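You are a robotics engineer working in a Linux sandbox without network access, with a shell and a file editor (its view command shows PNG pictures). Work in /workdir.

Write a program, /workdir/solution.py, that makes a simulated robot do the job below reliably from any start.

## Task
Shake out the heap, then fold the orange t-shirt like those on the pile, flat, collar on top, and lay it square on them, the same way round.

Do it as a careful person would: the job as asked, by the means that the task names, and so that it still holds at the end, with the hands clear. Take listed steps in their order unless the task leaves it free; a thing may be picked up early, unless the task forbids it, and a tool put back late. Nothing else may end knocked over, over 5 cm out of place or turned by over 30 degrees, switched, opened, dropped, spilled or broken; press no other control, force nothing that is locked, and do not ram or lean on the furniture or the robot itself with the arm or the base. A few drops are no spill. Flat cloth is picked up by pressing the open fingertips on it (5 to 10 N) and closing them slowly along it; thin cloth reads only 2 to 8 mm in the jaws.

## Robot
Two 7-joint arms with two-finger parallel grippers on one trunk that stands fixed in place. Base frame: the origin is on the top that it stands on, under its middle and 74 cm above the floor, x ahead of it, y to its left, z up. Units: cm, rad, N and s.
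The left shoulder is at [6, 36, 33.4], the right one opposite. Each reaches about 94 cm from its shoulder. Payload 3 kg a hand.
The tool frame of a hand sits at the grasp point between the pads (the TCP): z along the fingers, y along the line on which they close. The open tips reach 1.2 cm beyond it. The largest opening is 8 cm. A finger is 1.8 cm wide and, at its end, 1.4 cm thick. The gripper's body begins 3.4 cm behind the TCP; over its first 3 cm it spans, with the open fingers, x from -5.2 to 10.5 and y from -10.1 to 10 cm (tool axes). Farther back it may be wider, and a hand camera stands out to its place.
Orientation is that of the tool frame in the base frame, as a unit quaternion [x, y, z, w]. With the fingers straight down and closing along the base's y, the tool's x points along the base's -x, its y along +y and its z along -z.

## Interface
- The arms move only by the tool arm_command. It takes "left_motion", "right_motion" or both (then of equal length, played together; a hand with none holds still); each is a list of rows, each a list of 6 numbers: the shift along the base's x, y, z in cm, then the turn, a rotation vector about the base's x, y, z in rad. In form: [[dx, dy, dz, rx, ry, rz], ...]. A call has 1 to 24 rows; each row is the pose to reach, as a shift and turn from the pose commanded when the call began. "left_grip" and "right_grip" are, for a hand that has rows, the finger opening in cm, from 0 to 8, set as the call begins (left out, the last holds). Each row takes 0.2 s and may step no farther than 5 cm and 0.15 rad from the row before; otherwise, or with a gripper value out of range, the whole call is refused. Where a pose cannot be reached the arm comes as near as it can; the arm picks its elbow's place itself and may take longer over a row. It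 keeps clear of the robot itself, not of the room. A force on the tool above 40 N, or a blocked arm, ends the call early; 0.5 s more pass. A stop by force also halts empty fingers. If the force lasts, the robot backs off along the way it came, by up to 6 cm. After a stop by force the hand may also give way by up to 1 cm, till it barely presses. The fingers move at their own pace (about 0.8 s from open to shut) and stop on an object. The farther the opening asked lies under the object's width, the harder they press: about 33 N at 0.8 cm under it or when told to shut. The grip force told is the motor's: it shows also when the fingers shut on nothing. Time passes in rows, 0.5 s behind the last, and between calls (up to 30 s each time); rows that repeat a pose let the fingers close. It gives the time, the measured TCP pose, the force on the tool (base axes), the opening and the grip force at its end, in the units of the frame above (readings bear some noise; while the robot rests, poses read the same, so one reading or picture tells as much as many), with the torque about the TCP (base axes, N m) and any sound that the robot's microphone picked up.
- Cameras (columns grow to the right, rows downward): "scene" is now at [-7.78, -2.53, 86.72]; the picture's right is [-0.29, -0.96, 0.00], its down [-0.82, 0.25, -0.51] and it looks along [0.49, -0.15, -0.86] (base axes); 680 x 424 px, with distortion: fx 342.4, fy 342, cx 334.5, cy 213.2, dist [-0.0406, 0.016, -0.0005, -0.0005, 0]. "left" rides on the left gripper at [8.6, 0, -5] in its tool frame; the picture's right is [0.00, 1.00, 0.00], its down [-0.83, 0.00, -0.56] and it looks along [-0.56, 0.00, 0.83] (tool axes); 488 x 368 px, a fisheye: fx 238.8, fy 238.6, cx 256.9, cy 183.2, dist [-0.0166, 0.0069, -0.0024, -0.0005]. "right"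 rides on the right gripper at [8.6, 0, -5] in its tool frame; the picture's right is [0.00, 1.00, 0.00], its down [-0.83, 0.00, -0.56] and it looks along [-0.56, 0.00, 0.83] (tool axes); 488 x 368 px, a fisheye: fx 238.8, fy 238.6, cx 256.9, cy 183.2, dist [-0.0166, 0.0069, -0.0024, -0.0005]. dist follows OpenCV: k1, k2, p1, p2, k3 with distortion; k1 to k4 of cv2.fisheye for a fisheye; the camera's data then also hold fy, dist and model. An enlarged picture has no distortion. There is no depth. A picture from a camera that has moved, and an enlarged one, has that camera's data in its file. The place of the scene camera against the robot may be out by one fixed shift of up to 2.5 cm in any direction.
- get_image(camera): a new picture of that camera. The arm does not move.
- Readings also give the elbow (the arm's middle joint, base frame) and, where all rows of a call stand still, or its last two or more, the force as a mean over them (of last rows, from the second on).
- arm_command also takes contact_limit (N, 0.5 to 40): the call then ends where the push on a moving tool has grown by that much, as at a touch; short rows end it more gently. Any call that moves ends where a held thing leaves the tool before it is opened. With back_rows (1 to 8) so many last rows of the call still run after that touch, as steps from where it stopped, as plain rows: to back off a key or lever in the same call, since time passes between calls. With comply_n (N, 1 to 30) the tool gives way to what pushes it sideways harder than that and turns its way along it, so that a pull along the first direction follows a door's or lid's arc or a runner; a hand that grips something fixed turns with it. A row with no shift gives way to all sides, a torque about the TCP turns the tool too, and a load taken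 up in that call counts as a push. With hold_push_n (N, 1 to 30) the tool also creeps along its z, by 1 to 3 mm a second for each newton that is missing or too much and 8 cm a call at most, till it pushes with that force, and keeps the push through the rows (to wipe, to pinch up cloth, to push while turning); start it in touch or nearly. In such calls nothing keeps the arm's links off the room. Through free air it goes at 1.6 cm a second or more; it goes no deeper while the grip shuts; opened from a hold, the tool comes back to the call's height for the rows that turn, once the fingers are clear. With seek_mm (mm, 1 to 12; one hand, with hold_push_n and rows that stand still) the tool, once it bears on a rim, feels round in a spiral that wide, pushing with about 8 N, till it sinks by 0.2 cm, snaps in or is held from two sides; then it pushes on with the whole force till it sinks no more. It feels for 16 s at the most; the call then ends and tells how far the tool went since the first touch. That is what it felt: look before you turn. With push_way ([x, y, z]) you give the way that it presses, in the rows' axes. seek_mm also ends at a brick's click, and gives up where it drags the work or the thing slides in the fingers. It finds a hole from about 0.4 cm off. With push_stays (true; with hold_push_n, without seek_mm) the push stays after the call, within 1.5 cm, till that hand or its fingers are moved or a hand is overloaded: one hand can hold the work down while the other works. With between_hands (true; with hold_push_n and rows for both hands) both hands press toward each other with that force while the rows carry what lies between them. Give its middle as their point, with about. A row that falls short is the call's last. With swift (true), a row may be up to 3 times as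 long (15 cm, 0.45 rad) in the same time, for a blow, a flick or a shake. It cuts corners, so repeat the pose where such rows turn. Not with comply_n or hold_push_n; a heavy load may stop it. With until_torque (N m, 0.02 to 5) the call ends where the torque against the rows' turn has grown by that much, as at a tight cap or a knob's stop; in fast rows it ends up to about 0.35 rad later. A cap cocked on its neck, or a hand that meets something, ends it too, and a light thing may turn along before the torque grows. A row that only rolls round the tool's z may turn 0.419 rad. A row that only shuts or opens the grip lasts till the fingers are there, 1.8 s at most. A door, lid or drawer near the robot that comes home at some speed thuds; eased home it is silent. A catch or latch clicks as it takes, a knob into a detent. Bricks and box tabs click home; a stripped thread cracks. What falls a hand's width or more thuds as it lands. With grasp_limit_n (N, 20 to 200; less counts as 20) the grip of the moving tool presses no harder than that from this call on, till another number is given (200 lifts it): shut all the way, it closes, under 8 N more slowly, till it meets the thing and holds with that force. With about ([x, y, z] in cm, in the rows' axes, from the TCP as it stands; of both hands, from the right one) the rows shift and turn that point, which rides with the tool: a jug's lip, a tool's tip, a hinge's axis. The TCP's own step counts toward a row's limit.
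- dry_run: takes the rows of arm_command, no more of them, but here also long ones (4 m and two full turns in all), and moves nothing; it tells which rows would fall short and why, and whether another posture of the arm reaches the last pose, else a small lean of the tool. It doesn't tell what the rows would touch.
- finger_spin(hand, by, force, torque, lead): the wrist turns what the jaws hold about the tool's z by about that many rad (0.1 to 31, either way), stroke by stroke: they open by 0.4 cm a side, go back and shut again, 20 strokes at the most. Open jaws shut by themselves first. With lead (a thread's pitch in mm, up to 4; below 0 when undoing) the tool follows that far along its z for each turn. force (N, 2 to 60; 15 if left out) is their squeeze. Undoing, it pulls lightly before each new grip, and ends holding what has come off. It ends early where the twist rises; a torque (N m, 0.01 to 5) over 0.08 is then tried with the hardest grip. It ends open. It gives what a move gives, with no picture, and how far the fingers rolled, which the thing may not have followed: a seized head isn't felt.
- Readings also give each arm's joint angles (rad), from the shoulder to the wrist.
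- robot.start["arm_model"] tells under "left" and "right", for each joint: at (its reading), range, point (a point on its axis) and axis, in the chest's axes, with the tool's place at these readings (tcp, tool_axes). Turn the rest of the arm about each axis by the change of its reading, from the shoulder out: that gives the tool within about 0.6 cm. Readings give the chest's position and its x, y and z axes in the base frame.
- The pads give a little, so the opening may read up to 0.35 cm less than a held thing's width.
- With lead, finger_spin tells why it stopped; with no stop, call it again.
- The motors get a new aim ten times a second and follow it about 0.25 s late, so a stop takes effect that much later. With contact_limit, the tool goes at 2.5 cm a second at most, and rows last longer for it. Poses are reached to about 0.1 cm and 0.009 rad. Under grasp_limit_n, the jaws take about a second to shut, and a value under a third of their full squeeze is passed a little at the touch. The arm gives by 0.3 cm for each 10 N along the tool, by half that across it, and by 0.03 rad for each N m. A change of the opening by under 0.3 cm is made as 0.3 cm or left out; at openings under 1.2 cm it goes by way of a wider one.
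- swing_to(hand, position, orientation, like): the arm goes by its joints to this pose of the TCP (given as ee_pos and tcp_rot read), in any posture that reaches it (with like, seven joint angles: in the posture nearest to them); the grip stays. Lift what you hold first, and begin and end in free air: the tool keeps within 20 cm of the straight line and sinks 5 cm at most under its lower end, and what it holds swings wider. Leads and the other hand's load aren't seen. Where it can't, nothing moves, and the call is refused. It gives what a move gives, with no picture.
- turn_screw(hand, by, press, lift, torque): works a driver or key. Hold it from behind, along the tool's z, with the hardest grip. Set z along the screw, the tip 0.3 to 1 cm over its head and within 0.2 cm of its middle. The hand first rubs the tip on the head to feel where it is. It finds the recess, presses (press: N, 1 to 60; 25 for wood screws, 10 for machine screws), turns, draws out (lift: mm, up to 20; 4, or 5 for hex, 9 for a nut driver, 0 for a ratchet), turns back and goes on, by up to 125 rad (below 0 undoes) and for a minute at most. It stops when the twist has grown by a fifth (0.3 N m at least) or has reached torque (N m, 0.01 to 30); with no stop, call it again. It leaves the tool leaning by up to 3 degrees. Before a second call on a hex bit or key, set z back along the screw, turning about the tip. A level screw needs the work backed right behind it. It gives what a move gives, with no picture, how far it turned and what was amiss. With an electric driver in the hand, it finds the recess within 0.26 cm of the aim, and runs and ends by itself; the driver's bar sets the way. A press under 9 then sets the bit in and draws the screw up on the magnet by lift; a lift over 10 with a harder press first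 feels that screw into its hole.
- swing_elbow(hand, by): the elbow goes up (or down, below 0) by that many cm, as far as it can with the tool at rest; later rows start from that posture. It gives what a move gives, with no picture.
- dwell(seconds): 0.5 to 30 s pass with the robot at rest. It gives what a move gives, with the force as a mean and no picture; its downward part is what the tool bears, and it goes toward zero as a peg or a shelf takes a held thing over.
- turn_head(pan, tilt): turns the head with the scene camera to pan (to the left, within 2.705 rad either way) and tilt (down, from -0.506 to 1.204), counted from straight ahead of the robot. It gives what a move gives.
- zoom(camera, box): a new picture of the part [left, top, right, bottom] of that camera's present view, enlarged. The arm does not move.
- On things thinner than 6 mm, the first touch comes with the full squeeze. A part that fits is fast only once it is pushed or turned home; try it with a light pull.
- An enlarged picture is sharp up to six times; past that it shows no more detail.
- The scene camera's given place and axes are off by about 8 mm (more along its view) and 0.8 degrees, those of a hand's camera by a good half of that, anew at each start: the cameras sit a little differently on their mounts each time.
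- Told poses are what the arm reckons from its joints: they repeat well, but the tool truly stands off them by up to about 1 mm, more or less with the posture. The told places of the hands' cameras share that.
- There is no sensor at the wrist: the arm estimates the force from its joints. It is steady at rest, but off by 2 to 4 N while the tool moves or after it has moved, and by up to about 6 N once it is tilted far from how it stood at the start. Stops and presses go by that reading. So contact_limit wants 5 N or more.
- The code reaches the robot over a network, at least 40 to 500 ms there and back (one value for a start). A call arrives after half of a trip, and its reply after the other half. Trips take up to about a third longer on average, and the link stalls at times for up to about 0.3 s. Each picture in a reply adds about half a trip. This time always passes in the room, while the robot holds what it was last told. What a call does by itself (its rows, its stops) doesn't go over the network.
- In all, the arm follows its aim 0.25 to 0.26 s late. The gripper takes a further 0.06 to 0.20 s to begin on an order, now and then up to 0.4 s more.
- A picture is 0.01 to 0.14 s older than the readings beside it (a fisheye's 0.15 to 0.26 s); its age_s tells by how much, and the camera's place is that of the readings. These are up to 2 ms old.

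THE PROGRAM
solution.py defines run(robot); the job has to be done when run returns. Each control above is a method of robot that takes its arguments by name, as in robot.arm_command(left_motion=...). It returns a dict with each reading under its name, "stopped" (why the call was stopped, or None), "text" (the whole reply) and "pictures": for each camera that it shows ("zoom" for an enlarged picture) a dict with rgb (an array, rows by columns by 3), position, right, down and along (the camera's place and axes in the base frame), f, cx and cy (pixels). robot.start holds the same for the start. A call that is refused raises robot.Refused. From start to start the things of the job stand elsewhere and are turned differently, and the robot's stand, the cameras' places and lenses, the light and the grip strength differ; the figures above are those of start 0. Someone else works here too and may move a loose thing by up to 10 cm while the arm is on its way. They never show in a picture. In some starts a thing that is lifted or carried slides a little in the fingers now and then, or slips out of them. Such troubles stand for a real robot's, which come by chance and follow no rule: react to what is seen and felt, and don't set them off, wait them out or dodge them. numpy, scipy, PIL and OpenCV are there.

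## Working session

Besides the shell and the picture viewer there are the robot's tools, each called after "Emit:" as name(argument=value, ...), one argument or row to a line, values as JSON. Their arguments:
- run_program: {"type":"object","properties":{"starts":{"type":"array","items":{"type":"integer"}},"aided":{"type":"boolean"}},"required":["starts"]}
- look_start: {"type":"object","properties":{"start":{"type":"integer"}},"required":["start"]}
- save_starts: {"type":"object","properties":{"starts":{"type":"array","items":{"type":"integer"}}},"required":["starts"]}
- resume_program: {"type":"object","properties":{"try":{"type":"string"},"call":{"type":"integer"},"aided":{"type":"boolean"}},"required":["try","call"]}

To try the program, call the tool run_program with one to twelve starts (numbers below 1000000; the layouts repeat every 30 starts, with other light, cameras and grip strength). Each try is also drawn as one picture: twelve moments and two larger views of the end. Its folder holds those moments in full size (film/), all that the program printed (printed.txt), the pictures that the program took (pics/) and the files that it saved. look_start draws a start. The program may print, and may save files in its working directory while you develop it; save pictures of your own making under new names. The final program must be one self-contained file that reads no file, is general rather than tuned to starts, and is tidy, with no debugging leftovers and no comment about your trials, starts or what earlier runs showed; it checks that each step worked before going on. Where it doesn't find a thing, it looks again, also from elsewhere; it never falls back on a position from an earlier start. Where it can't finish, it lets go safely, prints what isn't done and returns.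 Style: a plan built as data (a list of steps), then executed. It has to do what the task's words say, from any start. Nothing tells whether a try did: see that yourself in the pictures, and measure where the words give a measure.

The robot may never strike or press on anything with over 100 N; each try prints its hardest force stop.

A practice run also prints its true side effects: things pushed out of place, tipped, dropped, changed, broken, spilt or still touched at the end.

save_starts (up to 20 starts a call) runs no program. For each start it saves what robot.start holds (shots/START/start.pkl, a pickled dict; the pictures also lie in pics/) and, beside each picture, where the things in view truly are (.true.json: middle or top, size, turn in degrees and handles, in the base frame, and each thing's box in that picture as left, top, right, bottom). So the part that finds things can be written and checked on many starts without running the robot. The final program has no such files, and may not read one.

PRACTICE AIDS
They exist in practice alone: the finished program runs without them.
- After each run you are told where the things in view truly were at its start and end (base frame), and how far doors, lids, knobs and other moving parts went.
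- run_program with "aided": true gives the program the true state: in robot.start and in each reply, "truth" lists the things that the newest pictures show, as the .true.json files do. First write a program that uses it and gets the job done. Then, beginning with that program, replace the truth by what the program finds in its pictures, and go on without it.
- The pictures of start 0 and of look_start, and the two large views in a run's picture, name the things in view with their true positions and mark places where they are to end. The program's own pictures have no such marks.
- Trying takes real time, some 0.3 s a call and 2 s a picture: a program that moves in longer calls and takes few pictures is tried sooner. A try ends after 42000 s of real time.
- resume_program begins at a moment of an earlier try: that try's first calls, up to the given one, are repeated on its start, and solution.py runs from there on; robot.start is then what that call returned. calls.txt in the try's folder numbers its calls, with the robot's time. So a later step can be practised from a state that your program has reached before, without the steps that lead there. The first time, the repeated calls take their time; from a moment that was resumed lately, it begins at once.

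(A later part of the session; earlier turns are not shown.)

View /tmp/a.png

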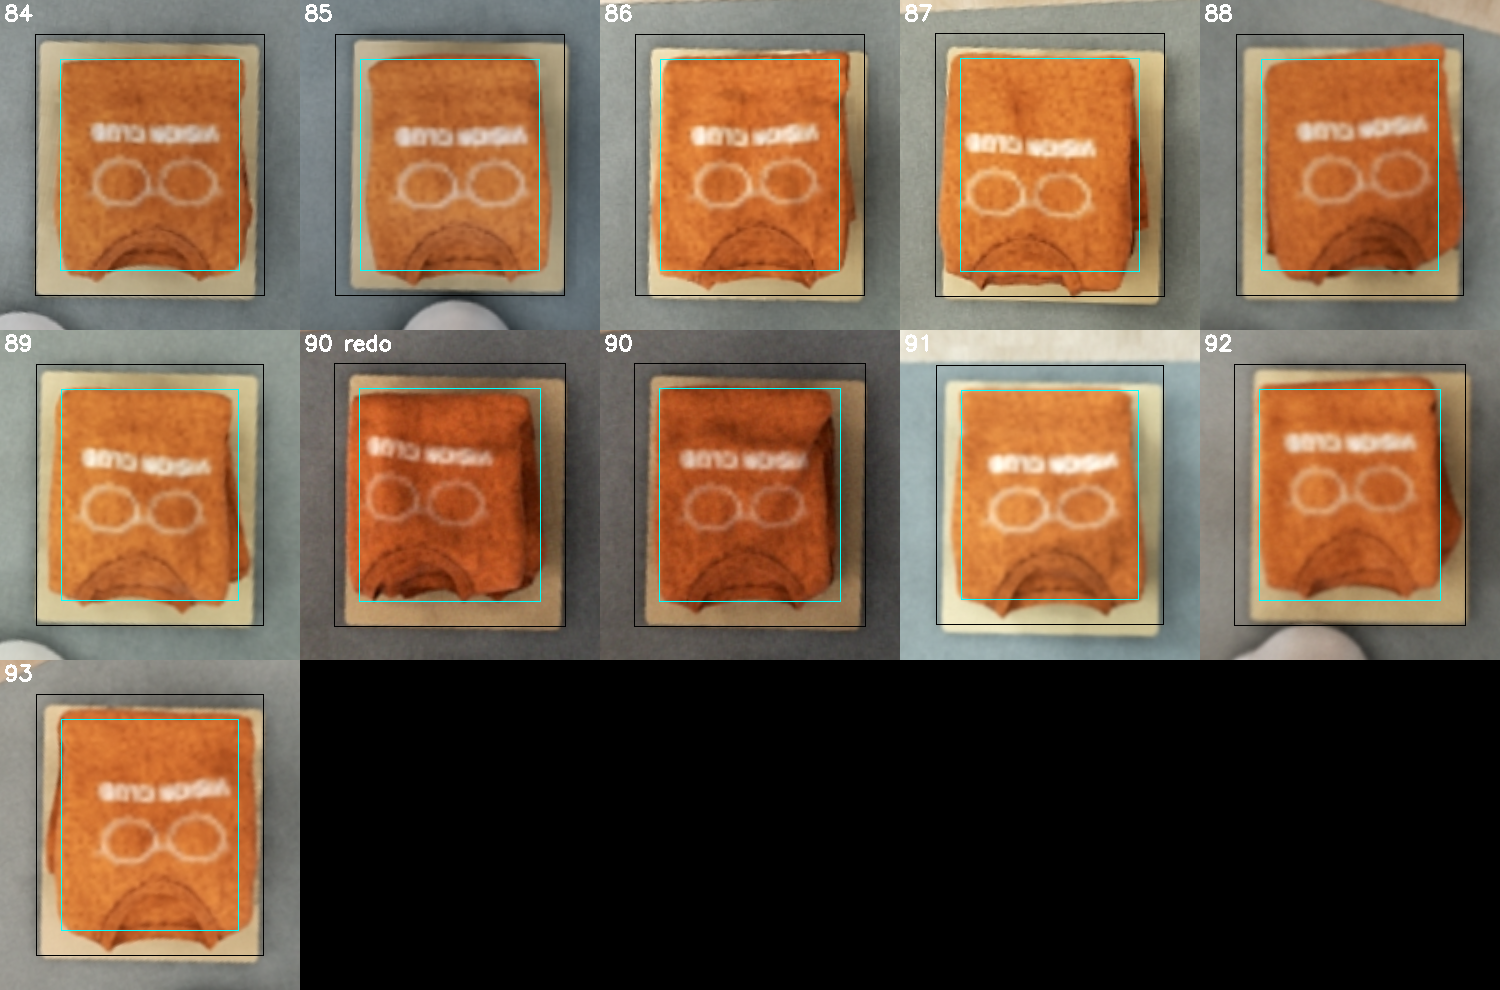

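View /workdir/runs/025_start92/film.png

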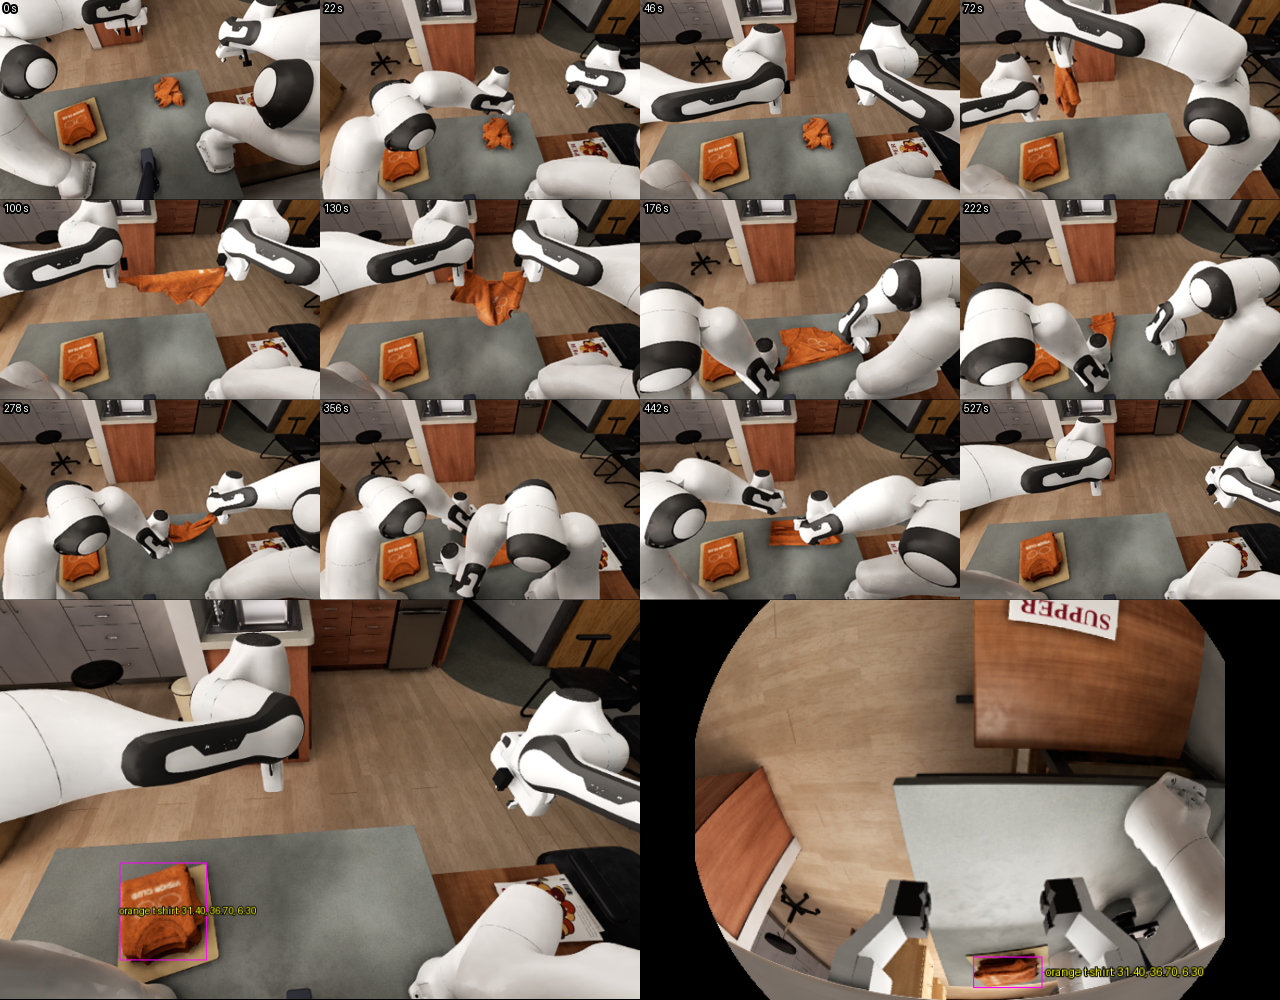

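View /workdir/runs/025_start90/film.png

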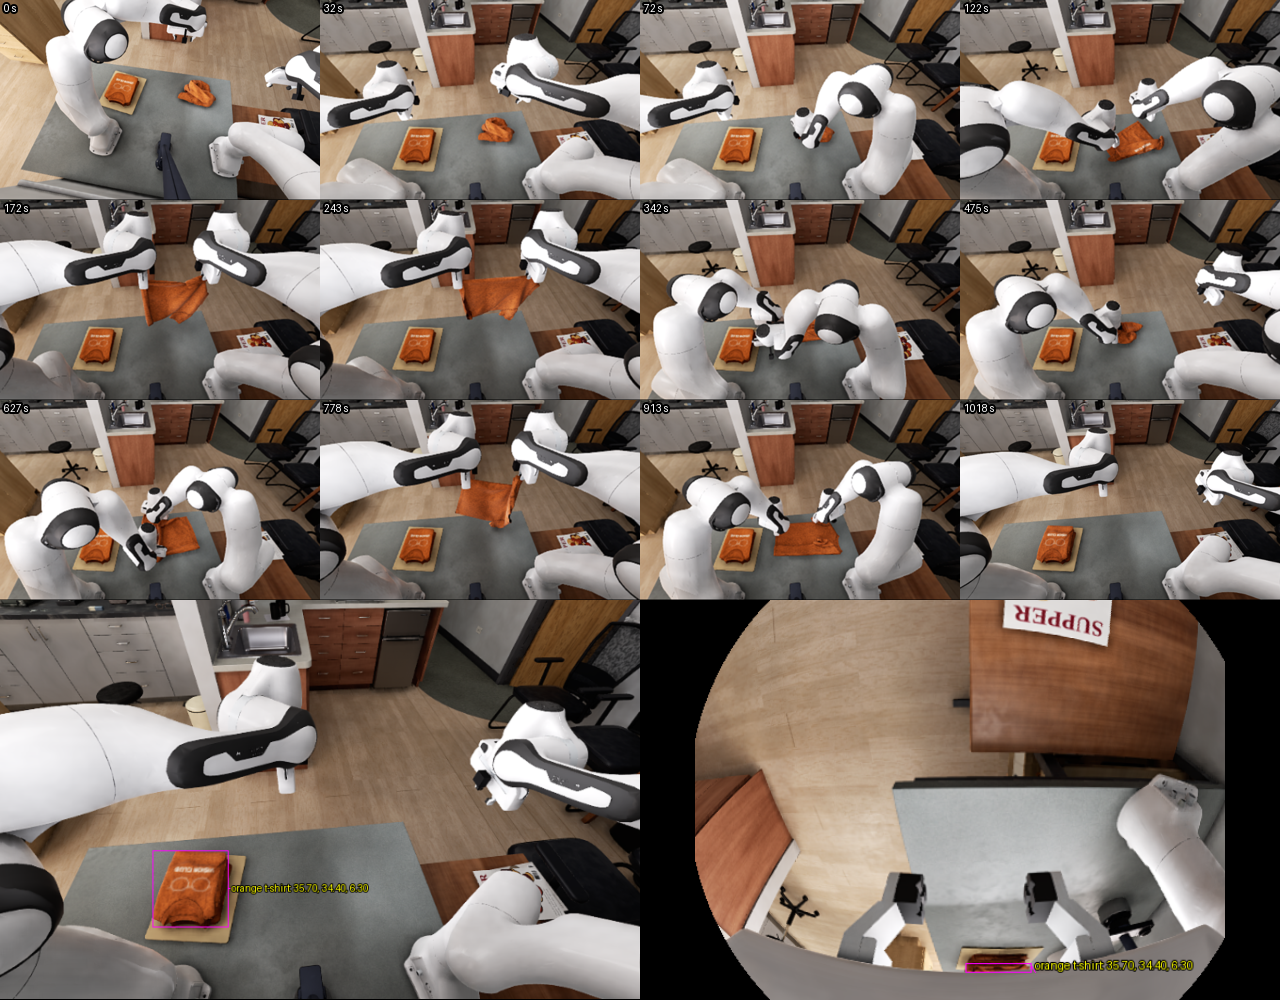

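```bash
cd /workdir; cmp solution.py runs/025_start84/solution.py && echo "file is the one that ran"; grep -nE "open\(|pickle|truth|imread|imwrite|dbg|log\(|show\(" solution.py; grep -n "^import\|^from" solution.py; grep -n "print(" solution.py; ls
```

```text
file is the one that ran
7:import copy
8:import itertools
9:import time
10:from collections import namedtuple
12:import cv2
13:import numpy as np
14:from scipy.spatial.transform import Rotation as Rot
211:def white_print(rgb, cloth):
288:        self.marks = GRID[white_print(self.rgb, self.mask)]
823:            print(f"Setback: {trouble}.")
1404:                print(f"Not neat after '{step.name}': {flaw}.")
1407:            print(f"Setback at '{step.name}': {trouble}.")
1412:                print("Not done:", "; ".join(names[index:]))
pics
runs
shots
solution.py
start0
w
```

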